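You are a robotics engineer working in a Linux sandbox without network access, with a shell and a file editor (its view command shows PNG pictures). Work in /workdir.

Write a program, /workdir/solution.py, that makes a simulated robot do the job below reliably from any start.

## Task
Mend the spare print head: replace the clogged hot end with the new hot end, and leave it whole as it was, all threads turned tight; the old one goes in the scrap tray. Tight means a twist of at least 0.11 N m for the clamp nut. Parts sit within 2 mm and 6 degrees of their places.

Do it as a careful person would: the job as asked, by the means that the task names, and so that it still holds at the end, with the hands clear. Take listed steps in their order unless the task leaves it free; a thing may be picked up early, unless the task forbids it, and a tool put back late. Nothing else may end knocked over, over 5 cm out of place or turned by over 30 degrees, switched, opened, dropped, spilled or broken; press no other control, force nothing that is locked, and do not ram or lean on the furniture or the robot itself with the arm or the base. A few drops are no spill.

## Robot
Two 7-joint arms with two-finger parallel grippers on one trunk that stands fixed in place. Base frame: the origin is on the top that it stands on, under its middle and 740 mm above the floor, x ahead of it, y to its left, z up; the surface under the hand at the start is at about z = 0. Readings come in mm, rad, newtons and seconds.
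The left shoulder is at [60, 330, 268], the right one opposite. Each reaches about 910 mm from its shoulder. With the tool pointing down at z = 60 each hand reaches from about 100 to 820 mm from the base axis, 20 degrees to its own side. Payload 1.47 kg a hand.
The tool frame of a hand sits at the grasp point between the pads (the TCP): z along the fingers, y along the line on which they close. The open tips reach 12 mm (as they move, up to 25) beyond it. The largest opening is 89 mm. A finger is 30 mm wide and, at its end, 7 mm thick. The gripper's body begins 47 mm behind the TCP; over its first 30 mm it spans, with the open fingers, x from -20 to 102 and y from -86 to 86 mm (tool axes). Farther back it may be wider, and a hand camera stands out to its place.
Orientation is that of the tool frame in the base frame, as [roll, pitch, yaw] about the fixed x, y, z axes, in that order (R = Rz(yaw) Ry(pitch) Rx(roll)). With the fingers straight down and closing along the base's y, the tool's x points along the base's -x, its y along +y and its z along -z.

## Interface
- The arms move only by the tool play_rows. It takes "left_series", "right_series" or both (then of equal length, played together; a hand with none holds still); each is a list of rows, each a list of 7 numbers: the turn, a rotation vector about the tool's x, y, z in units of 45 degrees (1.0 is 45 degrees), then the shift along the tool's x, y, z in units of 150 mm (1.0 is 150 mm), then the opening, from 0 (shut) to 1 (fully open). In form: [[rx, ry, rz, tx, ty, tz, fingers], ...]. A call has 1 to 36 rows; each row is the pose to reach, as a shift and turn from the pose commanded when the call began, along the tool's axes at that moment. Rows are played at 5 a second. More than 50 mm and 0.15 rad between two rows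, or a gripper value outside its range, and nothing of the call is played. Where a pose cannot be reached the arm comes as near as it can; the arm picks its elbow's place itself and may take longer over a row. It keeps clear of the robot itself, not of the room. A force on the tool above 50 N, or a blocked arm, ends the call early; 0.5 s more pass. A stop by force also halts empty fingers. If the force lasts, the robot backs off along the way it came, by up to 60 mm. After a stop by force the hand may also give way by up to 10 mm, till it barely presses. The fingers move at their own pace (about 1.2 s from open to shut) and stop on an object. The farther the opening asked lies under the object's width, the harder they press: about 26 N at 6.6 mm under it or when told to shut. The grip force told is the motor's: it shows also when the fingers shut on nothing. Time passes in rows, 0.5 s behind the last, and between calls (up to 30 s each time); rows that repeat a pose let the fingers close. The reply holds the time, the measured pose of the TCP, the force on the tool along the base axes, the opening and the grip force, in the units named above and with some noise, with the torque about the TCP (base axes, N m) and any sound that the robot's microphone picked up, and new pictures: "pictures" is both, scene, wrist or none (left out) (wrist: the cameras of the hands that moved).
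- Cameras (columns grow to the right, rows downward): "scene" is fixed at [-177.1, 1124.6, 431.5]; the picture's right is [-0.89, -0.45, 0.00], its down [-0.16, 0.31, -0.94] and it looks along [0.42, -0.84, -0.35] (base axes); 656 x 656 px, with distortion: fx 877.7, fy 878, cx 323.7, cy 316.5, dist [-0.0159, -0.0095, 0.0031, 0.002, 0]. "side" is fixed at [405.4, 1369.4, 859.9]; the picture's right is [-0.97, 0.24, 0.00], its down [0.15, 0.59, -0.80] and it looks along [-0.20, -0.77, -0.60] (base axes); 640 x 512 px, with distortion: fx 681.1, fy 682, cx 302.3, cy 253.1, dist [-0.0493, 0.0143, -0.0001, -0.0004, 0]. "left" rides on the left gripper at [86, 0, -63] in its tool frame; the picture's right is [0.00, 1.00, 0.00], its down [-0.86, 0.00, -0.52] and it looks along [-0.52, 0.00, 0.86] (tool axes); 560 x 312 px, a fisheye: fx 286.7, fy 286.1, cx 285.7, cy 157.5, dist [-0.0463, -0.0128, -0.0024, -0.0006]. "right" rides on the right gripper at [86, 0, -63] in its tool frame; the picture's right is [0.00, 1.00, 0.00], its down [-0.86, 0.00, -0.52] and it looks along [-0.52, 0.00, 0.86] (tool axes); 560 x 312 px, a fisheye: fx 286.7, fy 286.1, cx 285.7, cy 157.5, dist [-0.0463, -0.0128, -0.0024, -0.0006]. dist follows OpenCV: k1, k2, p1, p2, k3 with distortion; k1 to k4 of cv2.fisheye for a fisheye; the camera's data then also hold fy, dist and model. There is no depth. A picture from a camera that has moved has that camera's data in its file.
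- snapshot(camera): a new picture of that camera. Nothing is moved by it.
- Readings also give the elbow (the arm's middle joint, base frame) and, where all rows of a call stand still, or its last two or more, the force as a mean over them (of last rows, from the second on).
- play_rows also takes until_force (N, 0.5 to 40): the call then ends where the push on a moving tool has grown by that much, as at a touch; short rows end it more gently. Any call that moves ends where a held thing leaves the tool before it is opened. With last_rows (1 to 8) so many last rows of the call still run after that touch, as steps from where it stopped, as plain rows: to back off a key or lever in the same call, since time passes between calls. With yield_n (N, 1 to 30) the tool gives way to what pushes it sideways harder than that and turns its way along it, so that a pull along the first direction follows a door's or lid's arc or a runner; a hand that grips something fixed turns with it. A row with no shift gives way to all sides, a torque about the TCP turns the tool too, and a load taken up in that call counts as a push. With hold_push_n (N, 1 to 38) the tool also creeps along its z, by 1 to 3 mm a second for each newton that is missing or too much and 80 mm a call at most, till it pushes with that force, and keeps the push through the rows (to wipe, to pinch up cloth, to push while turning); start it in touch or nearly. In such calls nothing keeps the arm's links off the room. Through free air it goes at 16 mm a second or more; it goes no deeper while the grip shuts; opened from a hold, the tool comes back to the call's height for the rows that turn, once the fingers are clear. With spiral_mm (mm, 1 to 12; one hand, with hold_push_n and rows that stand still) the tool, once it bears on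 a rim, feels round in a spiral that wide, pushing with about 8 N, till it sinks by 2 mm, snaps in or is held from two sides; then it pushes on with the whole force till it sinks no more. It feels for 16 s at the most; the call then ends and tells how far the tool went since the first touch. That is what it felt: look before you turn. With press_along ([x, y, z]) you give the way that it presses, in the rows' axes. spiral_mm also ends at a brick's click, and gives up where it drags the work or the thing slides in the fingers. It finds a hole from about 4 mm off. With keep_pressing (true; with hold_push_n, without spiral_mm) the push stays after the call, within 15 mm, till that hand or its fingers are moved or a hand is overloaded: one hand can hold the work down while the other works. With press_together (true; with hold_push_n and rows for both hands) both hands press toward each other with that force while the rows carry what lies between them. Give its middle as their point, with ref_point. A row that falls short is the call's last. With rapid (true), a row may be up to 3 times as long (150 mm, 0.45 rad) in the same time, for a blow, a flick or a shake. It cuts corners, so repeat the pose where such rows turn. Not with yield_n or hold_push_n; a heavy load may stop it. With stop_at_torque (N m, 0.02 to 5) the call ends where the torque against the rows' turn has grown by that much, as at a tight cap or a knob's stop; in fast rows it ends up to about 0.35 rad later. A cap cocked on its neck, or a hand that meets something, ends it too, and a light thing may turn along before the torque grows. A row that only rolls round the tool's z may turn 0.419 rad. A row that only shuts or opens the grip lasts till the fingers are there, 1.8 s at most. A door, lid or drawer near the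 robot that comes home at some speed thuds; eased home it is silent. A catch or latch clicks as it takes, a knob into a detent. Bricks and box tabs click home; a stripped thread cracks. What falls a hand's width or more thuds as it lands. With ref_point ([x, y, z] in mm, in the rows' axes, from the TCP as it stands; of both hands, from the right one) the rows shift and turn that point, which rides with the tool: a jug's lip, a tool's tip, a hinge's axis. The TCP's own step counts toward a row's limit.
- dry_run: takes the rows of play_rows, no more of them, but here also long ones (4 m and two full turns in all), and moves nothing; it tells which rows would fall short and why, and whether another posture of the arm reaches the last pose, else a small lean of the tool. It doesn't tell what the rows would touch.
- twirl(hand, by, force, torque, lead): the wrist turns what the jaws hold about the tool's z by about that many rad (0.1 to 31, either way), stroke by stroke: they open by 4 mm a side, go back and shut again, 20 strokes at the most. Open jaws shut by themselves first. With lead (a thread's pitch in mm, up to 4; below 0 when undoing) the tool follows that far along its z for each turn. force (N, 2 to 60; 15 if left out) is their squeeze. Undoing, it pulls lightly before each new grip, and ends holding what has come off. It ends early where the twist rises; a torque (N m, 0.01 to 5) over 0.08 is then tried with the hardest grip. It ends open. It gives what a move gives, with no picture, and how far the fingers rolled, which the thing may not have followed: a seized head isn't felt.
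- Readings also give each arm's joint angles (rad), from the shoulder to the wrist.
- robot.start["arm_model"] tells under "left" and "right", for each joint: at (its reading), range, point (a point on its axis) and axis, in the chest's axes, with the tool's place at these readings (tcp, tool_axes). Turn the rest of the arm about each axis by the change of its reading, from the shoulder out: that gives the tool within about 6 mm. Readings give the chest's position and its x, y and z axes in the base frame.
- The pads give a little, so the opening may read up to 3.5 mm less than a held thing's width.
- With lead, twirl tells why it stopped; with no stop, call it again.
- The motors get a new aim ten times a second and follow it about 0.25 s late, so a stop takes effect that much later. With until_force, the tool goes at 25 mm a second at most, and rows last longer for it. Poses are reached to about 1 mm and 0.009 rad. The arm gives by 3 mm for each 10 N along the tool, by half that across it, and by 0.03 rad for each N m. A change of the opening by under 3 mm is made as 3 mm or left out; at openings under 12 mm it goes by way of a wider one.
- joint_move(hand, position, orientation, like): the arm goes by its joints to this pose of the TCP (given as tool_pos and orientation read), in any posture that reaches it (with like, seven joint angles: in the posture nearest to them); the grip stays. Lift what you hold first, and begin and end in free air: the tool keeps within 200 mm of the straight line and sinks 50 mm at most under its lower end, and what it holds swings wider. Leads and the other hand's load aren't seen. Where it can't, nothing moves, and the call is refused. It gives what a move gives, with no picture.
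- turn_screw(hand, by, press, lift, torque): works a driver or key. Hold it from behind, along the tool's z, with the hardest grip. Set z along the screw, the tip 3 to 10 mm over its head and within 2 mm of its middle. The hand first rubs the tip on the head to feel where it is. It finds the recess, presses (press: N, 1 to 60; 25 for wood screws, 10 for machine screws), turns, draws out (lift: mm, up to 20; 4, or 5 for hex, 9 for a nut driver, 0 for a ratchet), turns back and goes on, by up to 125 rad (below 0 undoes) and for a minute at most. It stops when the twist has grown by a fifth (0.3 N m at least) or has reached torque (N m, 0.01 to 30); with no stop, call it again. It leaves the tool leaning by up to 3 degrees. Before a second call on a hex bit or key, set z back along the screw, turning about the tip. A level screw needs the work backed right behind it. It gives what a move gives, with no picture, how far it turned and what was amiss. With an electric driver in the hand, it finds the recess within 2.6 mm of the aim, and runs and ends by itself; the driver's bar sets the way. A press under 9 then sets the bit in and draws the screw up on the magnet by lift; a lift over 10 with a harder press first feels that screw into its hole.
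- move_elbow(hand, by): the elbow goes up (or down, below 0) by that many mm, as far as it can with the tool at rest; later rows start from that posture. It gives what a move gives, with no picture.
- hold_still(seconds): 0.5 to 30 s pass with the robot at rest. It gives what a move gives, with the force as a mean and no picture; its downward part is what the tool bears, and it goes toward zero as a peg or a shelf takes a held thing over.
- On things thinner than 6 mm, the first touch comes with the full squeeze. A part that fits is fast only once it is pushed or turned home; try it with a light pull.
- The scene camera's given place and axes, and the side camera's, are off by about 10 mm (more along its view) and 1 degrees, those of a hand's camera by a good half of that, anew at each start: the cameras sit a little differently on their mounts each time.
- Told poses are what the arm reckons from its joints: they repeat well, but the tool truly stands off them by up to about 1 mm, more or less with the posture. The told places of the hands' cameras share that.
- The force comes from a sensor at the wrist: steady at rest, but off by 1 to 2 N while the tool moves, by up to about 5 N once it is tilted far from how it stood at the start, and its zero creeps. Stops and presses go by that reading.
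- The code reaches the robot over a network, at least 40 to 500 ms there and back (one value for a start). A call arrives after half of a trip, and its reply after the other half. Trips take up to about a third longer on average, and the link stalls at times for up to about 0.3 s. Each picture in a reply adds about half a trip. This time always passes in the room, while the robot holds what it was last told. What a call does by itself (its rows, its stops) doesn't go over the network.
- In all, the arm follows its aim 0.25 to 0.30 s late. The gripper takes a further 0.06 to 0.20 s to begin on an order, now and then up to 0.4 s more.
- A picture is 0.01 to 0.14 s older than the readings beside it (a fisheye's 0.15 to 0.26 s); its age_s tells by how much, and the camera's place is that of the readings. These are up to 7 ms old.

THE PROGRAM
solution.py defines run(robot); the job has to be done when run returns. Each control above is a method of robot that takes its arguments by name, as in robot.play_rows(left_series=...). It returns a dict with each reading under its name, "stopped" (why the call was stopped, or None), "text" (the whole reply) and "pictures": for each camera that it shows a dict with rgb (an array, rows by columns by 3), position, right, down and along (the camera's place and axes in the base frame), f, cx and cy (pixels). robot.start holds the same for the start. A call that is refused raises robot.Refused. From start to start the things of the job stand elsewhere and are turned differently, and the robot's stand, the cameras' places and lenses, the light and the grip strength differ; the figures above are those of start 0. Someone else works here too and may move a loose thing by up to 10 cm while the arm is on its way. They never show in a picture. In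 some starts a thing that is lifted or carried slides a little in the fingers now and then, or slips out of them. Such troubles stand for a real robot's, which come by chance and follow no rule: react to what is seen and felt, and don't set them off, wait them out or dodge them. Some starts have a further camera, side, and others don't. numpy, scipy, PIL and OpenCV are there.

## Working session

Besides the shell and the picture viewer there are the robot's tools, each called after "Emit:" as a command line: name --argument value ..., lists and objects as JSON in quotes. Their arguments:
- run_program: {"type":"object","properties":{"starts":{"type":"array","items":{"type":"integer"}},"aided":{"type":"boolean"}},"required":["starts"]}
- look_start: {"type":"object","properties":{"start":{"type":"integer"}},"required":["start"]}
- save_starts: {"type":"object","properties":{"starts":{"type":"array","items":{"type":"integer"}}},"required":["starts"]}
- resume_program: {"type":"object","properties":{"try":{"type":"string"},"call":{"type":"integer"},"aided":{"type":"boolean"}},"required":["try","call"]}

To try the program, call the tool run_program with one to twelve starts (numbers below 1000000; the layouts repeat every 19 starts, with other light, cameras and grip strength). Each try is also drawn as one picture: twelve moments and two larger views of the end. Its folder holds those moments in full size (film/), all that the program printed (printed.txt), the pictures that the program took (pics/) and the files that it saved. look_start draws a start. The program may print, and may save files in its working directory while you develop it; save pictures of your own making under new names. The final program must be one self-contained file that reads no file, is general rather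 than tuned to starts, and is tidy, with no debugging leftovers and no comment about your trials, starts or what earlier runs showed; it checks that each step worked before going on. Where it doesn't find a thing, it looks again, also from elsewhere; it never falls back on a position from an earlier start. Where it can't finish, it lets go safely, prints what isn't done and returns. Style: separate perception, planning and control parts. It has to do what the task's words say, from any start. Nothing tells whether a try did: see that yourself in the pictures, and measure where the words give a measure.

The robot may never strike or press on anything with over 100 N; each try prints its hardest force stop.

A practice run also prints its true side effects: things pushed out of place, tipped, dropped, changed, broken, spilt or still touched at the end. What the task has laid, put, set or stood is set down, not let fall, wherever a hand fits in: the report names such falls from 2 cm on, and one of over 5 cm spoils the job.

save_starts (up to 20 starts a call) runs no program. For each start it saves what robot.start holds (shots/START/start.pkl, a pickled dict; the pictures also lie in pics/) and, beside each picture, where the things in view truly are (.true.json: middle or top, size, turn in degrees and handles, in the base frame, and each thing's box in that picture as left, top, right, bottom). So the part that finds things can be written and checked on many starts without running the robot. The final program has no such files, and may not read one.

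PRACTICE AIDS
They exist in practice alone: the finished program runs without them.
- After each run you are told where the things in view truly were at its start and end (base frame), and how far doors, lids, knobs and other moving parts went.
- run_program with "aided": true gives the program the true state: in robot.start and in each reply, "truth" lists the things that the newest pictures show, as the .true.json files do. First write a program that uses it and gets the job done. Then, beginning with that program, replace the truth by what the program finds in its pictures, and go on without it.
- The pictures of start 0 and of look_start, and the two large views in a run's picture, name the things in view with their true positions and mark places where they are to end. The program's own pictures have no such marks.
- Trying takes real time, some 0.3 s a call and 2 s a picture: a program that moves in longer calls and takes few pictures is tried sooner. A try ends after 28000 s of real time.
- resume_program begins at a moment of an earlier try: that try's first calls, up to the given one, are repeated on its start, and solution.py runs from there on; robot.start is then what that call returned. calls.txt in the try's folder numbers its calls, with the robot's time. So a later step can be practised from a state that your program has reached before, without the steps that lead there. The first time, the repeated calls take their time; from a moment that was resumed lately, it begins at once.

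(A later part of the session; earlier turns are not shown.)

```bash
cd /workdir; cat src/b5_things.py; cat dev/hook.py dev/p2.py; sed -n 1,60p dev/sim.py
```

```text
class Thing:
    """A thing of the job, and where it is believed to be."""

    def __init__(self, name, kind):
        self.name, self.kind = name, kind
        self.at = None
        self.upright = True         # whether it stands on the bench as it should

    def box(self):
        return bounds(self.at, self.model.corners)

    @property
    def model(self):
        return self.kind.model

    @property
    def middle(self):
        return apply(self.at, self.kind.centre)

    def spot(self, picture, allowed, screens=()):
        """Look for the upright thing in a close picture, at its place or near it. Gives the sighting, or None."""
        kind, sure = self.kind, picture.camera.calibrated
        matches = [kind.refined(picture, kind.likeness(picture, shift(z=z) @ self.at, 35)[1])
                   for z in ((0,) if sure else (-14, 0, 14))]
        if likeliest(matches)[0] < 0.65:
            matches += kind.candidates(picture, lambda points, picture: allowed(points, picture) & (
                norm(points[:, :2] - self.middle[:2], axis=1) < 140))
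        spread, reaches = (((4, 4, 0.5, 0.3 if kind is HOT_ENDS else 0.005, 0.005, 0.1), (6, 4, 3, 2, 1.5)) if sure else
                           ((8, 8, 10, 0.02, 0.02, 0.1), (12, 10, 8, 6, 4, 3, 2, 1.5)))
        guesses = [at for score, at in ranked(matches) if score > 0.5]
        if guesses and norm((guesses[0] - self.at)[:3, 3]) < 15:
            guesses.append(self.at)
        best = clearest(Sighting(self.model, picture, at, spread, reaches, screens) for at in guesses)
        if best is None or best.support < 0.33:
            return None
        yaw = yaw_of(self.at) + wrap((yaw_of(best.pose) - yaw_of(self.at)) * kind.symmetry) / kind.symmetry
        self.at = flat(*best.pose[:2, 3], kind.height, yaw)
        return best


class Part(Thing):
    """A part of the print head: its seat there, the grip in which it is taken out and put in, and its holds."""

    def __init__(self, name, kind, seat, grip, holds, seated=True):
        super().__init__(name, kind)
        self.seat, self.grip, self.seated = seat, grip @ DOWN, seated
        self.holds, self.hold = holds, holds[0]
        self.held = None            # its pose in the tool frame while a hand holds it
        self.makeshift = False      # whether it is held in some other grip
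        self.body = HEAT_SINK if kind is HOT_ENDS else kind.model       # what looks the same however it is rolled

    def study(self, pictures, head, screens, doubt):
        """Work out from several close pictures how the part lies, whichever way up. Tells whether it is there."""
        kind, seat = self.kind, head @ self.seat

        def fitted(at):
            for spread, reaches in (((3, 3, 3, 0.15, 0.15, 0.15), (6, 4, 3, 2)), ((0.5, 0.5, 0.5, 0.03, 0.03, 0.03), (2, 1.5))):
                sightings = [Sighting(self.body, picture, at, spread, reaches, screens) for picture in pictures]
                at = fuse(sightings, at, spread)
            return np.mean([s.support + kind.likeness(s.picture, at)[0] for s in sightings]) / 2 - doubt(at), at

        guesses = kind.any_way_up(pictures, self.at, doubt)
        if norm(self.middle - apply(seat, kind.centre)) < 70:
            guesses += [seat, shift(z=5) @ seat]
        score, at = likeliest(map(fitted, guesses))
        if score < 0.45:
            return False
        standing = flat(*at[:2, 3], kind.height, yaw_of(at))
        off_bench, off_seat = kind.nearest(standing, at), kind.nearest(seat, at)
        self.upright = abs(off_bench[2]) < 3 and norm(off_bench[3:]) < 0.22
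        self.seated = norm(off_seat[:2]) < 2 and abs(off_seat[2]) < 8 and norm(off_seat[3:]) < (0.06 if kind is SHROUDS else 0.22)
        self.at = seat if self.seated else standing if self.upright else at
        return True

    def spheres(self):
        """The held part as spheres in the tool frame."""
        corners = self.model.corners[ConvexHull(self.model.corners).vertices]
        corners = corners[np.unique((corners / 8).round(), axis=0, return_index=True)[1]]
        return np.c_[apply(self.held, corners), np.full(len(corners), 3)]

    def carrier(self, place):
        """The tool pose that has the held part at a place."""
        return place @ inv(self.held)

    def measure_held(self, picture):
        """Where the part sits between the fingers, which it may have slid down in. Tells whether the picture bears that out."""
        gripped = picture.tool @ inv(self.grip)
        spread = (0.1, 0.3, 3, 0.005, 0.003, 0.01) if self.kind is HOT_ENDS else (0.3, 0.3, 3, 0.005, 0.02, 0.01)
        best = clearest(Sighting(self.body, picture, gripped @ shift(z=z), spread, (6, 4, 3, 2, 1.5)) for z in (0, 4, -4, -8, -12))
        if best.support < 0.45:
            best = clearest([best] + [Sighting(self.body, picture, picture.tool @ shift(x, 0, z + 18) @ turn(pitch, 1) @ shift(z=-18)
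                                               @ inv(self.grip), (2, 1, 3, 0.02, 0.1, 0.05), (8, 5, 3, 2, 1.5))
                                      for x, z, pitch in itertools.product((0, -5, 5), (0, 6), (0, -0.25, 0.25))])
        if best.support > 0.38:
            self.held = inv(picture.tool) @ best.pose
        return best.support > 0.38

    def misfit(self, picture, head, screens):
        """How far the part lies off its seat, as a shift and a turn; None if it isn't seen there."""
        seat = head @ self.seat
        spread = {NUTS: (0.2, 0.2, 3, 0.02, 0.02, 0.001), HOT_ENDS: (0.3, 0.5, 3, 0.001, 0.02, 0.01),
                  SHROUDS: (1, 1, 3, 0.05, 0.05, 0.05)}[self.kind]
        best = clearest(Sighting(self.body, picture, seat @ shift(z=z), spread, screens=screens) for z in (0, 3, 6))
        return untwist(inv(seat) @ best.pose) if best.support > 0.4 else None


def heater_roll(picture, at):
    """How far the heater block of a hot end is turned about its axis; it looks the same after half a turn."""
    def fit(roll):
        return Sighting(HEATER, picture, at @ turn(roll, 0), (1, 0.3, 0.5, 0.1, 0.003, 0.003), (3, 2, 1.5), [(HEAT_SINK, at)])

    def roll_of(sighting):
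        return wrap(2 * untwist(inv(at) @ sighting.pose)[3]) / 2

    best = max(map(fit, np.arange(-9, 9) * np.pi / 18), key=lambda s: s.support - 0.06 * abs(roll_of(s)))
    return roll_of(fit(roll_of(fit(roll_of(best)))))




# ---------------- development instrumentation ----------------
import pickle as _pk, time as _tm, traceback as _tb, sys as _sys
_LOG = []; _PICS = []; _S = {}
def _r(x, n=1):
    if isinstance(x, np.ndarray) and x.shape == (4, 4):
        return '(%.2f %.2f %.2f | %.1f %.1f %.1f)' % (*x[:3, 3], *np.degrees(Rotation.from_matrix(x[:3, :3]).as_euler('xyz')))
    if isinstance(x, np.ndarray) and x.shape == (6,): return str(np.round(x * [1, 1, 1, 57.3, 57.3, 57.3], 2).tolist())
    if isinstance(x, np.ndarray): return str(np.round(x, n).tolist()) if x.size < 10 else '..'
    if isinstance(x, Thing): return x.name.split()[0] + '_' + x.name.split()[-1]
    if isinstance(x, (float, np.floating)): return '%.2f' % x
    if isinstance(x, (list, tuple)): return '[' + ','.join(_r(v) for v in x) + ']' if len(x) < 4 else '[%d]' % len(x)
    if isinstance(x, Sighting): return 'S'
    if isinstance(x, Picture): return 'pic%d' % getattr(x, 'no', -1)
    if isinstance(x, (str, bool, int, np.bool_, np.integer, type(None))): return str(x)[:160]
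    return ''
def _log(s): _LOG.append('%s%s' % (' ' * _S.get('d', 0), s))
def _wrap(cls, name, after=None):
    f = getattr(cls, name)
    def g(self, *a, **k):
        i = len(_LOG); _log('%s %s' % (name, ' '.join(_r(v) for v in a))); _S['d'] = _S.get('d', 0) + 1
        try:
            out = f(self, *a, **k)
            _LOG[i] += ' -> %s %s' % (_r(out), after(self, *a) if after else '')
            return out
        except BaseException as e:
            _LOG[i] += ' !! %r' % e; raise
        finally: _S['d'] -= 1
    setattr(cls, name, g)
for _n in [n for n in vars(Job) if callable(vars(Job)[n]) and not n.startswith('_') and n not in ('steps', 'rise', 'picture', 'can_travel', 'sight_load', 'look_round')]:
    _wrap(Job, _n, {'travel': lambda j, *a: 'q ' + _r(j.arm.q, 2), 'calibrate': lambda j, *a: _r(j.arm.tool * 0 + j.arm.camera.mount),
                    'survey': lambda j: _r(j.scene.leaflets)}.get(_n))
_wrap(Thing, 'spot', lambda t, *a: _r(t.at) + ' sup %.2f' % _S.get('sup', -1))
_wrap(Part, 'study', lambda t, *a: _r(t.at) + ' up %d seat %d score %.2f' % (t.upright, t.seated, _S.get('score', -1)))
_lk = likeliest
def likeliest(m):
    b = _lk(m); _S['score'] = b[0]; return b
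__import__('warnings').simplefilter('ignore')
_wrap(Part, 'measure_held', lambda t, *a: _r(untwist(t.grip @ t.held)) + ' sup %.2f' % _S.get('sup', -1))
_si = Sighting.__init__
def _si2(self, *a, **k): _si(self, *a, **k); _S['sup'] = self.support
Sighting.__init__ = _si2
_pic = Arm.picture
def _pic2(self):
    p = _pic(self); p.no = len(_PICS); job = _S['job']
    _PICS.append(dict(side=self.side, tool=p.tool, width=p.opening, jpg=cv2.imencode('.png', p.rgb.astype(np.uint8))[1], truth=_S.get('truth'), mount=self.camera.mount.copy(),
                      at={t.name: t.at for t in [job.scene.head, job.scene.tray, *job.scene.parts]}, held=self.load.held if self.load else None, call=_S['n']))
    return p
Arm.picture = _pic2
class _Spy:
    def __init__(self, robot): self._r = robot; self.start = robot.start; self.Refused = robot.Refused; _S['n'] = 0
    def __getattr__(self, name):
        def g(**k):
            _S['n'] += 1
            try: r = getattr(self._r, name)(**k)
            except self._r.Refused as e: _log('#%d %s REFUSED %s' % (_S['n'], name, e)); raise
            if 'truth' in r: _S['truth'] = r['truth']
            if name in ('play_rows', 'joint_move'):
                s = k.get('hand') or ('left' if 'left_series' in k else 'right')
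                known = ('time', 'left_', 'right_', 'chest')
                extra = [l.replace('the force on the tool changed by as much as was asked', 'force').split('; the commanded')[0] for l in r['text'].split('\n') if not l.startswith(known) and 'joints allow' not in l]
                if name == 'play_rows' or r['stopped'] or extra:
                    _log('#%d t%.0f %s %s%s yaw %.0f w %.1f F %s Mz %.2f q %s %s' % (_S['n'], r['time'], name[0] + str(len(k.get(s + '_series', ''))), {a[:5]: b for a, b in k.items() if a in ('until_force', 'stop_at_torque')} or '',
                         r[s + '_tool_pos'], np.degrees(r[s + '_orientation'][2]), r[s + '_grip_width'], r[s + '_wrist_force'], r[s + '_moment'][2], _r(np.array(r[s + '_joint angles']), 1), ' '.join(extra)[:300]))
            return r
        return g
_ji = Job.__init__
def _ji2(self, robot): _ji(self, robot); _S['job'] = self
Job.__init__ = _ji2
_run = run
def run(robot):
    t = _tm.time(); c = _tm.process_time()
    try: _run(_Spy(robot))
    except BaseException: _LOG.append(_tb.format_exc()); print(_LOG[-1][-600:])
    finally:
        open('log.txt', 'w').write('\n'.join(_LOG) + '\n')
        _pk.dump(dict(start=dict(robot.start), pics=_PICS, leaflets=_S['job'].scene.leaflets), open('pics.pkl', 'wb'))
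        print('calls %d pics %d real %.0f cpu %.0f MB %d' % (_S['n'], len(_PICS), _tm.time() - t, _tm.process_time() - c, __import__('resource').getrusage(0).ru_maxrss // 1024))

_note = Arm.note
def _note2(self, reading, target):
    try: return _note(self, reading, target)
    finally:
        if _LOG and _LOG[-1].lstrip().startswith('#%d ' % _S['n']) and 'hold' not in _LOG[-1]:
            _LOG[-1] += ' err %s' % _r((self.tool - target)[:3, 3])
Arm.note = _note2

# ---------------- practice: let held parts fall, to exercise the recovery ----------------
_take, _rise = Arm.take, Job.rise
def _take2(self, part, held, makeshift=False):
    _take(self, part, held, makeshift)
    if 'rng' not in _S: _S['rng'] = np.random.default_rng(int(np.asarray(self.robot.start['pictures']['left']['rgb']).sum())); _S['drops'] = 0
    _S['drop'] = not makeshift and _S['drops'] < 3 and _S['rng'].random() < 0.42
def _rise2(self):
    arm = self.arm
    if arm.load and _S.get('drop'):
        _S['drop'] = False; _S['drops'] += 1; rng = _S['rng']
        h = rng.uniform(0, max(1, 150 - arm.aim[2, 3]))
        arm.line(raised(arm.aim, h))
        if h > 30: arm.line(arm.aim @ twist(np.r_[rng.uniform(-8, 8), rng.uniform(-8, 8), 0, rng.uniform(-.2, .2), rng.uniform(-.35, .35), 0]))
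        _log('DROP %s from %.0f' % (arm.load.name, arm.aim[2, 3]))
        arm.fingers(arm.width + 4)
        raise Slipped('practice')
    return _rise(self)
Arm.take, Job.rise = _take2, _rise2
exec(open('/workdir/dev/lib.py').read())
SC=pickle.load(open('/workdir/dev/scenes.pkl','rb'))
class FArm(Arm):
    def __init__(s,robot,side):
        s._q=np.array(robot.start[side+'_joint angles']); s._w=88.7; s.kin=Kinematics(robot.start,side); super().__init__(robot,side); s.dist=0; s.tilt=0
    tool=property(lambda s:s.kin.tool(s._q)); q=property(lambda s:s._q); width=property(lambda s:s._w)
    def line(s,T,**k):
        for X in waypoints([s.tool,T])[1:]:
            q=s.kin.follow(s._q[None],X)[0]
            if np.isnan(q).any(): EV.append('short'); break
            s._q=q
        s.aim=s.tool
    def fingers(s,o): s.opening=o; s._w=o if o else 22
    def follow(s,way):
        for g in way:
            s.dist+=abs(g-s._q).max()
            if s.load and tilt_of(s.kin.tool(np.linspace(s._q,g,20))).max()>.7: EV.append('tilt')
            s._q=g
        s.aim=s.tool
    def picture(s): return None
class FJob(Job):
    def picture(s): return None
    def survey(s):
        for a in s.arms: a.line(raised(a.aim,max(0,370-a.tool[2,3])))
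    def sight_load(s): return type('P',(),{'tool':s.arm.tool})
    def home_in(s,part,grip): s.arm.line(part.at@grip); return True
    def shut_on(s,part): s.arm.fingers(0); return True
    def lower(s,goal,h,b): s.arm.line(goal); return 0
    def insert(s,part,seat,proud=0): s.arm.line(part.carrier(s.scene.head.at@seat)); return s.scene.head.at
    def inspect(s,part): part.at=s.scene.head.at@part.seat; s.arm.line(raised(s.arm.aim,30)); return np.zeros(6),None
    def confirm(s,t,p): t.at=p[0]; return any(s.can_travel(s.scene.views(t.middle,d)) for d in (230,320)) or EV.append('noview') or True
    def calibrate(s,t):
        if len(list(s.look_round(t,(260,185,185,260))))<4: raise Trouble('cal')
        s.arm.camera.calibrated=True
    def change_hands(s): EV.append('swap'); super().change_hands()
    def unfitness(s,a): u=super().unfitness(a); EV.append('%.1f'%u); return u
    def unscrew(s):
        n=s.scene.nut; s.arm.fingers(n.hold.opening); g,a=s.reach_over_nut(False); EV.append('%.1f'%a); s.arm.line(n.at@g); s.arm.line(n.at@g@turn(a)); s.arm.take(n,inv(n.grip)); s.rise()
    def fit_nut(s,n):
        g,a=s.reach_over_nut(True); EV.append('%.1f'%a); s.arm.line(s.scene.head.at@NUT_SEAT@g); s.arm.release(); n.seated=True; return True
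    def travel(s,o,near=()):
        try: return super().travel(o,near)
        except OutOfReach as e:
            if near or s.arm.load: EV.append('!'+str(e)[9:13]); global LAST; LAST=(s,o,near,s.arm,s.arm.q,s.arm.hand,s.other.spheres()); WHY and why(*LAST)
            raise
Arm=FArm; Thing.spot=lambda *a:True; heater_roll=lambda *a:0; fuse=lambda s,g,*a,**k:g
class Sighting:
    def __init__(s,*a,**k): s.picture=None
Thing.spot=lambda *a:Sighting()
Part.measure_held=lambda *a:True
WHY=False
def why(job,options,near,arm,q,hand,sph):
    sc=job.scene; pl=arm.planner; print('WHY',arm.side,[t.name for t in near],len(options),'other tool',job.other.tool[:3,3])
    for c,poses in sorted(options,key=lambda o:o[0])[:5]:
        P=waypoints(poses); ob=sc.obstacles(sph,near); free=sc.obstacles(sph)
        cen=hand[:,:3]@transposed(P[:,:3,:3])+P[:,None,:3,3]; g=ob.distance(cen)-hand[:,3]; i,j=np.unravel_index(g.argmin(),g.shape)
        Q=arm.kin.postures(P[0]); Q2=arm.kin.postures(P[-1])
        def best(Q):
            if not len(Q): return None
            b=pl.body(Q,hand); links=np.concatenate(b[3:7],-2); o=(free.distance(links[...,:3])-links[...,3]).min(-1); se=pl.self_clearance(b); k=np.minimum(o,se).argmax(); return len(Q),'obst %.0f self %.0f'%(o[k],se[k]),Q[k].round(1).tolist()
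```

```bash
cd /workdir; sed -n 235,300p src/c0_plan.py; sed -n 1,140p src/c1_scene.py
```

```text
            # Close to either end the route may be as tight as that end is.
            way = np.r_[0, np.cumsum(norm(np.diff(tools[:, :3, 3], axis=0), axis=1))]
            gap = self.clearance(q, hand, obstacles)
            need = np.minimum(np.minimum(gap[0] + way / 10, gap[-1] + (way[-1] - way) / 10) - 1.5, self.MARGIN)
            return (gap >= need).all()

        tilt, direct = 0.6, costs + distances
        for i in np.argsort(direct)[:12]:
            if direct[i] < direct.min() + 1 and passable(start, goals[i]):
                return [goals[i]], i
        chosen = np.union1d(np.argsort(costs + 0.15 * distances)[:150], np.argsort(direct)[:50])
        chosen = chosen[np.isfinite(costs[chosen])]
        for count, tilt in ((4000, 0.6), (8000, 1.35), (20000, 1.5)) if len(chosen) else ():
            anchors = self.kin.tool(np.vstack([start, goals[chosen]]))[:, :3, 3]
            nodes = np.vstack([start, goals[chosen], self.roadmap(anchors, count, tilt, hand, obstacles)])
            path = self.search(nodes, costs[chosen], passable)
            if path:
                return self.shorten(nodes[path], passable)[1:], chosen[path[-1] - 1]
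        raise OutOfReach('no clear way for the arm')

    def roadmap(self, anchors, count, tilt, hand, obstacles):
        """Clear postures with the tool pointing down or leaning by up to tilt, over the anchors and all round."""
        uniform = self.random.uniform
        places = uniform((-150, -450, 130), (550, 450, 600), (count, 3)) + self.kin.shoulder * (0, 1, 0)
        near = count // 4
        places[:near] = anchors[0] + uniform((-60, -60, 0), (60, 60, 220), (near, 3))
        places[near:2 * near] = self.random.choice(anchors[1:], near) + uniform((-60, -60, 0), (60, 60, 220), (near, 3))
        lean = rot(1, np.maximum(0, uniform(-0.5, tilt - 0.1, count)))
        tools = pose(places, rot(2, uniform(-np.pi, np.pi, count)) @ lean @ rot(2, uniform(-np.pi, np.pi, count))) @ DOWN
        q = self.kin.solve(tools, uniform(-2.9, 2.9, count)).reshape(-1, 7)
        q = self.random.permutation(q[self.kin.room(q) > 0.08])[:count // 2]
        return q[self.clearance(q, hand, obstacles) > self.MARGIN]

    def search(self, nodes, goal_costs, passable):
        """The cheapest way from node 0 to one of the next nodes, checking only the edges that it takes."""
        count = len(nodes)
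        lengths, neighbours = cKDTree(nodes * self.EFFORT).query(nodes * self.EFFORT, min(count, 40))
        graph = csr_matrix((lengths.ravel() ** 1.2 + 0.01, neighbours.ravel(), np.arange(count + 1) * lengths.shape[1]))
        graph = graph.maximum(graph.T).tocsr()
        checked = set()
        for _ in range(400):
            distance, before = csgraph.dijkstra(graph, indices=0, return_predecessors=True)
            total = distance[1:len(goal_costs) + 1] + goal_costs
            if not np.isfinite(total.min()):
                break
            path = [1 + total.argmin()]
            while path[0]:
                path.insert(0, before[path[0]])
            edges = set(zip(path, path[1:]))
            if edges <= checked:
                return path
            for a, b in edges - checked:
                if passable(nodes[a], nodes[b]):
                    checked.add((a, b))
                else:
                    graph[a, b] = graph[b, a] = np.inf
        return None

    @staticmethod
    def shorten(path, passable):
        kept, i = [path[0]], 0
        while i < len(path) - 1:
            i = next(j for j in range(len(path) - 1, i, -1) if j == i + 1 or passable(path[i], path[j]))
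            kept.append(path[i])
        return kept

def raised(T, by):
    return shift(z=by) @ T


def above(T, hand=np.zeros((1, 4))):
    """The pose over T at which the hand and its load are clear of all that is low."""
    lowest = (apply(T, hand[:, :3])[:, 2] - hand[:, 3]).min()
    return raised(T, max(0.0, Scene.HOVER - T[2, 3], Scene.LOW + 10 - lowest))


class Hold:
    """A way to hold a part: the fingers close along the y axis of line, and their tips reach depth beyond it."""

    def __init__(self, model, line, width, opening, depth):
        self.model, self.line, self.width, self.opening, self.depth = model, line, width, opening, depth
        self.hand = hand_spheres(width)
        self.tipped = pose(R=rot(1, compass(36)) @ line[:3, :3].T)      # the part on the bench, tipped about the line
        self.tipped[:, 2, 3] = -(self.tipped[:, 2, :3] @ model.corners.T).min(1)

    def handy(self, tools):
        """Which tool poses lean no more than an arm can manage, and keep the fingers off the bench."""
        lowest = (tools[:, 2, :3] @ self.hand[:, :3].T + tools[:, 2, 3:] - self.hand[:, 3]).min(1)
        return (tilt_of(tools) < 0.8) & (abs(tools[:, 2, 1]) < 0.5) & (lowest > 1.5)

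    def stances(self, grip):
        """Costs and poses for setting the part down in a grip. The more upright, the better: let go, it settles."""
        tools = self.tipped @ grip
        costs = 20 * np.arccos(np.clip(self.tipped[:, 2, 2], -1, 1)) + 3 * tilt_of(tools) ** 2
        return sorted(itertools.compress(zip(costs, self.tipped), self.handy(tools)), key=lambda stance: stance[0])

    def grips(self):
        """The grips in which the part can be set down again: the costs of that, and the tool poses in its frame."""
        costs, grips, tip = [], [], tip_reach(self.width)
        for pitch, yaw, aside in itertools.product(compass(36), compass(2), range(-9, 10, 3)):
            grip = self.line @ turn(pitch, 1) @ turn(yaw) @ shift(aside, 0, self.depth - tip)
            pad = apply(grip, [(x, self.width / 2, tip - z) for x in (-15, -7, 0, 7, 15) for z in (0, 7, 14)])
            stances = self.stances(grip)
            if stances and all(solid.depth(pad).max() < 0.5 for solid in self.model.solids):
                costs.append(stances[0][0] + abs(aside) / 3)
                grips.append(grip)
        return np.array(costs), np.array(grips)

    def ways(self, part):
        """Ways to take the part as it lies: the cost, a spin of the part that makes no odds, and the grip."""
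        kind, ways = part.kind, []
        if self is part.holds[0] and (part.seated or part.upright):
            if kind is HOT_ENDS and not part.seated:
                ways += [(10 * abs(a), turn(a, 0) @ shift(z=8 * abs(a)), part.grip) for a in (0, 0.12, -0.12, 0.22, -0.22)]
            else:
                ways += [(0, spin, part.grip) for spin in (kind.spins[::2] if kind is NUTS else [shift()])]
        for spin in [] if part.seated else kind.spins[:12]:
            costs, grips = self.grips
            tools = part.at @ spin @ grips
            costs = 30 + costs + 3 * tilt_of(tools) ** 2 + 10 * abs(tools[:, 2, 1])
            ways += [(costs[k], spin, grips[k]) for k in np.flatnonzero(self.handy(tools))]
        return sorted(ways, key=lambda way: way[0])


NUT_HOLDS = Hold(NUT, shift(z=17.6), 21, 31, 3.5), Hold(NUT, shift(z=3), 10, 24, 3)
SHROUD_HOLDS = Hold(SHROUD, shift(-10, 0, 16), 44, 58, 10), Hold(SHROUD, flat(-2, 0, 24, np.pi / 2), 66, 80, 10)
HOT_END_HOLDS = Hold(HOT_END, shift(), 22, 34, 3.5),


class Scene:
    """The bench and the things on it, and the choice of poses and places among them."""
    LOW = 85.0          # nothing on the bench but the leaflets is taller than this
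    TALL = 275.0        # and they are no taller than this
    HOVER = 140.0
    STEEP = np.arctan2(0.517, 0.856)       # the lean of the tool that makes its camera look straight down

    def __init__(self, robot_spheres, shoulders):
        self.bench, self.shoulders = BenchMap(robot_spheres), shoulders
        self.outline, self.leaflets, self.doubtful = self.bench.outline(), None, []
        self.head, self.tray = Thing('print head', HEADS), Thing('scrap tray', TRAYS)
        self.nut = Part('clamp nut', NUTS, NUT_SEAT, shift(z=38.5), NUT_HOLDS)
        self.shroud = Part('fan shroud', SHROUDS, SHROUD_SEAT, shift(-14, 0, 37), SHROUD_HOLDS)
        self.old = Part('clogged hot end', HOT_ENDS, HOT_END_SEAT, shift(z=19.5), HOT_END_HOLDS)
        self.new = Part('new hot end', HOT_ENDS, HOT_END_SEAT, shift(z=19.5), HOT_END_HOLDS, seated=False)
        self.parts = [self.nut, self.shroud, self.old, self.new]
        self.random = np.random.default_rng(0)

    def place_head(self, at):
        self.head.at = at
        for part in self.parts:
            if part.seated:
                part.at = at @ part.seat

    def find_tall_things(self):
        """Find the leaflets. Away from the head, whatever else hides a wide patch of the bench is taken to be as tall."""
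        self.leaflets = self.bench.leaflets()
        known = [bounds(leaflet, LEAFLET.corners) for leaflet in self.leaflets] + [BRACKET, (self.head.at, np.full(3, 280))]
        known += [(pose(shoulder), np.full(3, 70)) for shoulder in self.shoulders]
        self.doubtful = [(pose(middle), np.array([radius + 20, radius + 20, self.TALL]))
                         for middle, radius in self.bench.blind_patches(known)]

    def head_model(self, but=None):
        """The head with the parts that are on it now."""
        return joined((CARRIAGE, shift()), *[(p.model, p.seat) for p in self.parts if p.seated and p is not but])

    def head_kind(self):
        paints = HEADS.paints if self.nut.seated else SHROUDS.paints if self.shroud.seated else {'black': 1.0}
        return Kind(self.head_model(), paints, HEADS.blot)

    def standing(self, but=None):
        """The loose things whose places on the bench are known."""
        loose = [part for part in self.parts if not part.seated and part.held is None]
        return [thing for thing in [self.tray, *loose] if thing is not but and thing.at is not None]

    def props(self, part):
        """The boxes of the things that a part may have fallen onto."""
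        return [bounds(self.head.at, [(-36, -75, 0), (34, 75, 81)])] + [thing.box() for thing in self.standing(part)]

    def doubt_for(self, part):
        """Gives a penalty for poses of a loose part: sunk in the bench, hanging in the air, or where its twin lies."""
        props, twins = self.props(part), [other.middle for other in self.standing(part) if other.kind is part.kind]

        def doubt(at):
            corners = apply(at, part.model.corners)
            ground = max([0] + [frame[2, 3] + half[2] for frame, half in props if beside((frame, half), corners).min() == 0])
            error = max(corners[:, 2].min() - ground, -corners[:, 2].min())
            return 0.015 * np.clip(error - 3, 0, 10) + any(norm(corners.mean(0) - twin) < 18 for twin in twins)
        return doubt

    def filter_for(self, thing):
        """Tells which points of a picture could be this thing: on the bench, and not part of something else."""
        def allowed(points, picture):
            free = (beyond(self.outline, points) < 0) & (norm(points[:, :2], axis=1) > 50)
            for leaflet in self.leaflets:
                free &= ~LEAFLET.hides(apply(inv(leaflet), picture.eye[:3, 3]), apply(inv(leaflet), points))
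            boxes = [other.box() for other in self.standing(thing)
                     if other.kind.paint == thing.kind.paint or thing.upright and other is not self.tray]
            if not thing.upright:
                # It has tumbled onto bench that was bare before, or onto or close by a thing of the job.
                free &= self.bench.seen_bare(points) | np.any([beside(box, points) < 40 for box in self.props(thing)], axis=0)
            elif thing is not self.head and self.head.at is not None:
                boxes += self.head_boxes()
            for box in boxes + self.doubtful:
                free &= beside(box, points) > 4
            return free
```

```bash
cd /workdir; grep -n "DROP\|study\|reach_for\|travel.*!!" runs/027_start109/log.txt | cut -c1-220 | head -20; grep -n "DROP\|study\|reach_for\|travel.*!!" runs/027_start111/log.txt | cut -c1-220 | head -20; sed -n 60,120p dev/sim.py; cat dev/tumble.py
```

```text
140:  DROP clamp nut from 148
146:   study clamp_nut -> True 
148:    travel [36] !! OutOfReach('no clear posture for the arm')
151:    travel [36] !! OutOfReach('no clear posture for the arm')
153:    study [pic19,pic20,pic21] (229.91 269.95 -0.00 | -0.0 0.0 0.1) [[,(229.91 269.95 -0.00 | -0.0 0.0 0.1)]]  -> True (310.19 256.14 5.49 | -66.8 -9.7 -24.0) up 0 seat 0 score 0.82
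155:  reach_for clamp_nut -> [(0.00 0.00 0.00 | 0.0 0.0 90.0),(-16.29 0.00 32.34 | 180.0 40.0 180.0)] 
178:    study clamp_nut -> True 
180:     travel [36] !! OutOfReach('no clear posture for the arm')
183:     travel [36] !! OutOfReach('no clear posture for the arm')
185:     study [pic23,pic24,pic25] (229.91 269.95 -0.00 | -0.0 0.0 0.1) [[,(229.91 269.95 -0.00 | -0.0 0.0 0.1)]]  -> True (320.35 190.24 0.00 | 0.0 0.0 -23.9) up 1 seat 0 score 0.89
187:  reach_for clamp_nut -> [(0.00 0.00 0.00 | 0.0 0.0 90.0),(0.00 0.00 38.50 | 180.0 0.0 0.0)] 
213:  reach_for fan_shroud -> [(0.00 0.00 0.00 | 0.0 0.0 0.0),(-14.00 0.00 37.00 | 180.0 0.0 0.0)] 
241:  reach_for clogged_end -> [(0.00 0.00 0.00 | 0.0 0.0 0.0),(0.00 0.00 19.50 | 180.0 0.0 0.0)] 
255:  DROP clogged hot end from 104
262:   study clogged_end -> False 
264:    travel [36] !! OutOfReach('no clear posture for the arm')
267:    travel [36] !! OutOfReach('no clear posture for the arm')
269:    study [pic37,pic38,pic39] (229.91 269.95 -0.00 | -0.0 0.0 0.1) [[,(229.91 269.95 -0.00 | -0.0 0.0 0.1)]]  -> False (224.65 329.50 10.80 | 0.0 0.0 180.0) up 0 seat 0 score 0.23
270:   study clogged_end -> False 
272:    travel [36] !! OutOfReach('no clear posture for the arm')
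153:  reach_for fan_shroud -> [(0.00 0.00 0.00 | 0.0 0.0 0.0),(-14.00 0.00 37.00 | 180.0 0.0 0.0)] 
167:  DROP fan shroud from 110
174:   study fan_shroud -> True 
180:    study [pic23,pic24,pic25] (229.98 320.06 -0.00 | 0.0 -0.0 -0.1) [[,(229.98 320.06 -0.00 | 0.0 -0.0 -0.1)]]  -> True (229.98 320.06 31.00 | 0.0 -0.0 -0.1) up 0 seat 1 score 0.63
182:  reach_for fan_shroud -> [(0.00 0.00 0.00 | 0.0 0.0 0.0),(-14.00 0.00 37.00 | 180.0 0.0 0.0)] 
209:  reach_for clogged_end -> [(0.00 0.00 0.00 | 0.0 0.0 0.0),(0.00 0.00 19.50 | 180.0 0.0 0.0)] 
224:  DROP clogged hot end from 147
230:   study clogged_end -> True 
232:    travel [36] !! OutOfReach('no clear posture for the arm')
235:    travel [36] !! OutOfReach('no clear posture for the arm')
237:    study [pic33,pic34,pic35] (229.98 320.06 -0.00 | 0.0 -0.0 -0.1) [[,(229.98 320.06 -0.00 | 0.0 -0.0 -0.1)]]  -> True (164.27 355.76 10.80 | 0.0 0.0 59.0) up 1 seat 0 score 0.61
239:  reach_for clogged_end !! OutOfReach('the clogged hot end lies where it cannot be gripped')
240:   travel [163] [clogged_end] !! OutOfReach('no clear posture for the arm')
271:  reach_for clogged_end !! OutOfReach('the clogged hot end lies where it cannot be gripped')
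274:   travel [163] [clogged_end] !! OutOfReach('no clear posture for the arm')
278:  reach_for clogged_end !! OutOfReach('the clogged hot end lies where it cannot be gripped')
279:   travel [163] [clogged_end] !! OutOfReach('no clear posture for the arm')
283:  reach_for clogged_end !! OutOfReach('the clogged hot end lies where it cannot be gripped')
284:   travel [163] [clogged_end] !! OutOfReach('no clear posture for the arm')
288:  reach_for clogged_end !! OutOfReach('the clogged hot end lies where it cannot be gripped')
            b=pl.body(Q,hand); links=np.concatenate(b[3:7],-2); o=(free.distance(links[...,:3])-links[...,3]).min(-1); se=pl.self_clearance(b); k=np.minimum(o,se).argmax(); return len(Q),'obst %.0f self %.0f'%(o[k],se[k]),Q[k].round(1).tolist()
        print(' ',P[-1][:3,3],'yaw %.0f'%np.degrees(yaw_of(P[-1])),'hand gap %.1f'%g.min(),hand[j],cen[i,j],'first %.1f'%free.clearance(P[0],hand),best(Q),best(Q2))
    raise Trouble('why')
def make(n,seed=0):
    S=SC[n]; tr=S['truth']
    class Rb: start=S['start']; Refused=ZeroDivisionError
    job=FJob(Rb); sc=job.scene; sc.bench.bare=S['bare']; sc.outline=S['outline']; rng=np.random.default_rng(seed+100*n)
    LF=[flat(*t['centre'][:2],0,np.radians(t['yaw']+90))@shift(-96.5) for k,t in tr.items() if k[0]=='leaflet']
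    if n==7: LF=[flat(-68,149,0,np.pi)]
    if n==15: LF=[flat(-66,57,0,np.pi)]
    sc.leaflets=LF; sc.bench.leaflets=lambda:LF
    g=lambda nm,z:flat(*tr[nm]['centre'][:2],z,np.radians(tr[nm]['yaw']+90))
    at={sc.head:g('fan shroud',0)@shift(2),sc.new:g('new hot end',11),sc.tray:g('scrap tray',0)@turn(np.pi/2)}
    if seed:
        room=ndimage.distance_transform_edt(S['bare'])*4; pts=sc.bench.cells[room>35]; pts=pts[norm(pts-at[sc.new][:3,3],axis=1)<110]
        if len(pts): at[sc.new]=flat(*rng.choice(pts)[:2],11,rng.uniform(-3.2,3.2))
        for a in job.arms: a.planner.random=rng
    sc.candidates=lambda t,p,a=None:[at[t]]
    return job
def sim(n,seed=0):
    global EV; EV=[]; job=make(n,seed); t0=time.time()
    try:
        for k,(name,step) in enumerate(job.steps()): EV.append('|'); step()
    except Trouble as e: EV.append('FAIL '+str(e))
    print(n,seed,job.arm.side[0],' '.join(EV),'rad %.0f cpu %.0f MB %d'%(sum(a.dist for a in job.arms),time.time()-t0,__import__('resource').getrusage(0).ru_maxrss//1024),flush=True)
    return job
if __name__=='__main__' and sys.argv[0].endswith('sim.py'):
    def f(a): sim(*a)
    seeds=eval(sys.argv[1]); ns=[int(a) for a in sys.argv[2:]] or sorted(SC)
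    with multiprocessing.Pool(2) as P: P.map(f,[(n,s) for n in ns for s in seeds],1)
exec(open('/workdir/dev/sim.py').read().split("if __name__")[0])
COM={NUTS:(0,0,14.5),SHROUDS:(-11,0,27),HOT_ENDS:(0,0,0)}
def settle(kind,at):
    c=np.array(COM[kind],float); P=kind.model.corners-c; R=at[:3,:3]; h=lambda R:-(R[...,2,:]@P.T).min(-1)
    S=Rotation.from_rotvec([(.01*np.cos(a),.01*np.sin(a),0) for a in compass(48)]).as_matrix()
    for _ in range(400):
        k=h(S@R).argmin()
        if h(S[k]@R)>h(R)-1e-3: break
        R=S[k]@R
    xy=apply(at,c)[:2]; return pose((*xy,h(R)),R)@shift(*-c)
def tilt(kind,at): return np.degrees(np.arcsin(abs(at[2,0])) if kind is HOT_ENDS else np.arccos(np.clip(at[2,2],-1,1)))
def put(part,at):
    part.at=settle(part.kind,at); part.upright=tilt(part.kind,part.at)<12; part.seated=False
    if part.upright: part.at=flat(*part.at[:2,3],part.kind.height,yaw_of(part.at))
    EV.append('t%d'%tilt(part.kind,part.at))
def search(s,part): put(part,part.at)
FJob.search=search
def one(n,seed):
    global EV; EV=[]; job=make(n,0); t0=time.time(); sc=job.scene; rng=np.random.default_rng(seed+1000*n)
    job.get_ready(); EV=[]
    part=[sc.nut,sc.shroud,sc.old][seed%3]
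    for p in sc.parts[:seed%3]: job.shift_part(p,job.park)
    room=ndimage.distance_transform_edt(sc.bench.bare)*4; pts=sc.bench.cells[room>(12,30,20)[seed%3]]; pts=pts[norm(pts-sc.head.at[:3,3],axis=1)<160]
    for b in sc.head_boxes()+[t.box() for t in sc.standing()]: pts=pts[beside(b,pts)>(12,30,20)[seed%3]]
    P=rng.choice(pts); EV=[]; put(part,pose(P,Rotation.random(random_state=rng).as_matrix())); a0=job.arm
    try: job.shift_part(part,lambda p:job.park(p))
    except Trouble as e: EV.append('FAIL '+str(e))
    print(n,seed,part.name.split()[-1],P[:2],'d%d'%min(norm(P[:2]-s[:2]) for s in sc.shoulders),' '.join(EV)[:110],'cpu %.0f'%(time.time()-t0),flush=True)
if __name__=='__main__' and sys.argv[0].endswith('tumble.py'):
    def f(a): one(*a)
    seeds=eval(sys.argv[1]); ns=[int(a) for a in sys.argv[2:]] or sorted(SC)
    with multiprocessing.Pool(2) as P: P.map(f,[(n,s) for n in ns for s in seeds],1)
```

```bash
cd /workdir; grep -n "study \[" runs/027_start109/log.txt | cut -c1-220; python3 dev/show.py runs/027_start111 33 34 35; cat dev/show.py | head -30; cat src/b1_model.py | sed -n 60,121p
```

```text
153:    study [pic19,pic20,pic21] (229.91 269.95 -0.00 | -0.0 0.0 0.1) [[,(229.91 269.95 -0.00 | -0.0 0.0 0.1)]]  -> True (310.19 256.14 5.49 | -66.8 -9.7 -24.0) up 0 seat 0 score 0.82
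185:     study [pic23,pic24,pic25] (229.91 269.95 -0.00 | -0.0 0.0 0.1) [[,(229.91 269.95 -0.00 | -0.0 0.0 0.1)]]  -> True (320.35 190.24 0.00 | 0.0 0.0 -23.9) up 1 seat 0 score 0.89
269:    study [pic37,pic38,pic39] (229.91 269.95 -0.00 | -0.0 0.0 0.1) [[,(229.91 269.95 -0.00 | -0.0 0.0 0.1)]]  -> False (224.65 329.50 10.80 | 0.0 0.0 180.0) up 0 seat 0 score 0.23
277:    study [pic40,pic41,pic42] (229.91 269.95 -0.00 | -0.0 0.0 0.1) [[,(229.91 269.95 -0.00 | -0.0 0.0 0.1)]]  -> False (287.70 106.15 10.80 | 0.0 0.0 156.4) up 0 seat 0 score 0.31
285:    study [pic43,pic44] (229.91 269.95 -0.00 | -0.0 0.0 0.1) [[,(229.91 269.95 -0.00 | -0.0 0.0 0.1)]]  -> False (-0.49 294.21 10.80 | 0.0 0.0 177.1) up 0 seat 0 score 0.27
295:    study [pic46,pic47,pic48] (229.91 269.95 -0.00 | -0.0 0.0 0.1) [[,(229.91 269.95 -0.00 | -0.0 0.0 0.1)]]  -> True (161.84 314.24 10.80 | 0.0 0.0 77.9) up 1 seat 0 score 0.67
exec(open('/workdir/dev/lib.py').read())
def load_run(d):
    D=pickle.load(open(f'/workdir/runs/{d}/pics.pkl' if '_' in d else glob.glob(f'/workdir/runs/{d}*/pics.pkl')[0],'rb')); st=D['start']; P=[]
    for l in D['pics']:
        cam=Camera(st['pictures'][l['side']],tool_of(st,l['side'])) if not P or P[-1].l['side']!=l['side'] else __import__('copy').copy(P[-1].camera)
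        cam.calibrated=not np.allclose(l['mount'],Camera(st['pictures'][l['side']],tool_of(st,l['side'])).mount) if not P or P[-1].l['side']!=l['side'] or not np.allclose(l['mount'],cam.mount) else cam.calibrated
        cam.mount=l['mount']; p=Picture(cam,cv2.imdecode(l['jpg'],1),l['tool'],l['width']); p.l=l; P.append(p)
    return P,D
if __name__=='__main__' and sys.argv[0].endswith('show.py'):
    P,D=load_run(sys.argv[1]); ims=[]
    for k in sys.argv[2:]:
        im=bgr(P[int(k)]).copy(); cv2.putText(im,k,(5,20),0,.6,(0,255,255),2); ims.append(im)
    sheet(ims,min(3,len(ims)))
            enter, leave = np.where(slope < 0, cut, 0).max(1), np.where(slope > 0, cut, np.inf).min(1)
            hidden |= enter + 0.25 * millimetre < np.minimum(leave, 1 - 0.5 * millimetre)
        return hidden

    def draw(self, picture, at):
        """The thing as a picture would show it: the corner of a window, and each paint's pixels in it."""
        outlines = [picture.pixels(apply(at, solid.corners)) for solid in self.solids]
        corner = np.vstack(outlines).min(0).astype(int) - 6
        canvas = np.zeros((np.vstack(outlines).max(0).astype(int) + 8 - corner)[::-1], np.uint8)
        paints = sorted({solid.paint for solid in self.solids})
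        tops = np.array([solid.corners[:, 2].max() for solid in self.solids])
        for i in np.argsort(-abs(tops - (inv(at) @ picture.eye)[2, 3]), kind='stable'):
            outline = cv2.convexHull(((outlines[i] - corner) * 16).astype(np.int32))
            cv2.fillConvexPoly(canvas, outline, 1 + paints.index(self.solids[i].paint), shift=4)
        return corner, {paint: canvas == 1 + k for k, paint in enumerate(paints)}

    def visible_edges(self, eye):
        """Indices of the edge points on outlines and sharp creases that eye can see."""
        facing = np.einsum('nfi,ni->nf', self.edges[:, 2:], eye - self.edges[:, 0]) > 0
        sharp = (self.edges[:, 2] * self.edges[:, 3]).sum(-1) < 0.5
        drawn = np.flatnonzero((facing[:, 0] != facing[:, 1]) | (facing[:, 0] & sharp))
        return drawn[~self.hides(eye, self.edges[drawn, 0])]


@functools.cache
def fingers(opening, slack):
    """The two fingers and their knuckles in the tool frame."""
    tip, half = tip_reach(opening), opening / 2
    return Model([block((-15 - slack, 15 + slack), (side * (half - slack), side * (half + thick + slack)),
                        (-70, end + slack), 'black')
                  for side in (1, -1) for thick, end in ((7, tip), (15, tip - 10), (32, tip - 40))])


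def joined(*placed):
    """One model from models at their poses."""
    return Model([Solid(apply(at, solid.corners), solid.paint) for model, at in placed for solid in model.solids])


# The head's frame lies on the bench under the fork, with x toward the two posts.
CARRIAGE = Model([block((-34.8, 32.8), (-32.9, 32.9), (28, 30.9), 'black', 4)]
                 + [lathe(2, [(30.9, 10), (55.8, 10)], 'metal', (23, y)) for y in (-14, 14)]
                 + [block((-2.8, 2.8), (6.2 * s, 12 * s), (30.9, 46), 'metal') for s in (-1, 1)])
NUT = Model([lathe(2, [(0, 10.2), (13.2, 10.2)], 'red'), lathe(2, [(13.2, 20.8), (22, 20.8)], 'red'),
             lathe(2, [(22, 5.4), (22.1, 5.4)], 'hole')])
SHROUD = Model([block((-35, 31.1), (-22, 22), (24.9, 28), 'blue'), block((-34, 6), (-20, 20), (28, 37.4), 'black', 3),
                lathe(2, [(37.4, 14.3), (37.6, 14.3)], 'metal', (-14, 0))]
               + [block((-35, 8.2), (20 * s, 22 * s), (0.5, 24.9), 'blue') for s in (-1, 1)]
               + [lathe(2, [(28, 6), (28.1, 6)], 'hole', (23, y)) for y in (-14, 14)])
HEAT_SINK = Model([lathe(0, [(a, d), (b, d)], 'metal') for a, b, d in
                   ((-12.3, 12.6, 21.7), (14.2, 17.9, 15.6), (17.9, 24, 11.7), (24, 27.9, 15.6))]
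                  + [lathe(0, [(27.9, 8.3), (33.5, 8.3)], 'blue')])
HEATER = Model([block((-27.3, -15.5), (-9.9, 9.9), (-7.9, 7.9), 'metal')])
HOT_END = joined((HEAT_SINK, shift()), (HEATER, shift()))
NUT_SEAT, SHROUD_SEAT, HOT_END_SEAT = shift(23, -14, 59), shift(z=31), shift(-20.4, 0, 44)
HEAD = joined((CARRIAGE, shift()), (HOT_END, HOT_END_SEAT), (SHROUD, SHROUD_SEAT), (NUT, NUT_SEAT))
TRAY = Model([block((-65, 65), (-50, 50), (0, 25), 'red', 8)])
# A leaflet's frame lies at the middle of its foot, with x toward its back.
LEAN = turn(np.radians(30), 1)
LEAFLET_FACE = Model([Solid(apply(LEAN, block((0, 1), (-210, 210), (0, 306), '').corners), 'metal')])
LEAFLET = Model(LEAFLET_FACE.solids + [block((0, 190), (-210, 210), (0, 1), 'metal')])

Traceback (most recent call last):
  File "/workdir/dev/show.py", line 10, in <module>
    P,D=load_run(sys.argv[1]); ims=[]
        ~~~~~~~~^^^^^^^^^^^^^
  File "/workdir/dev/show.py", line 3, in load_run
    D=pickle.load(open(f'/workdir/runs/{d}/pics.pkl' if '_' in d else glob.glob(f'/workdir/runs/{d}*/pics.pkl')[0],'rb')); st=D['start']; P=[]
                  ~~~~^^^^^^^^^^^^^^^^^^^^^^^^^^^^^^^^^^^^^^^^^^^^^^^^^^^^^^^^^^^^^^^^^^^^^^^^^^^^^^^^^^^^^^^^^^^^^^^^^^
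FileNotFoundError: [Errno 2] No such file or directory: '/workdir/runs/runs/027_start111/pics.pkl'
```

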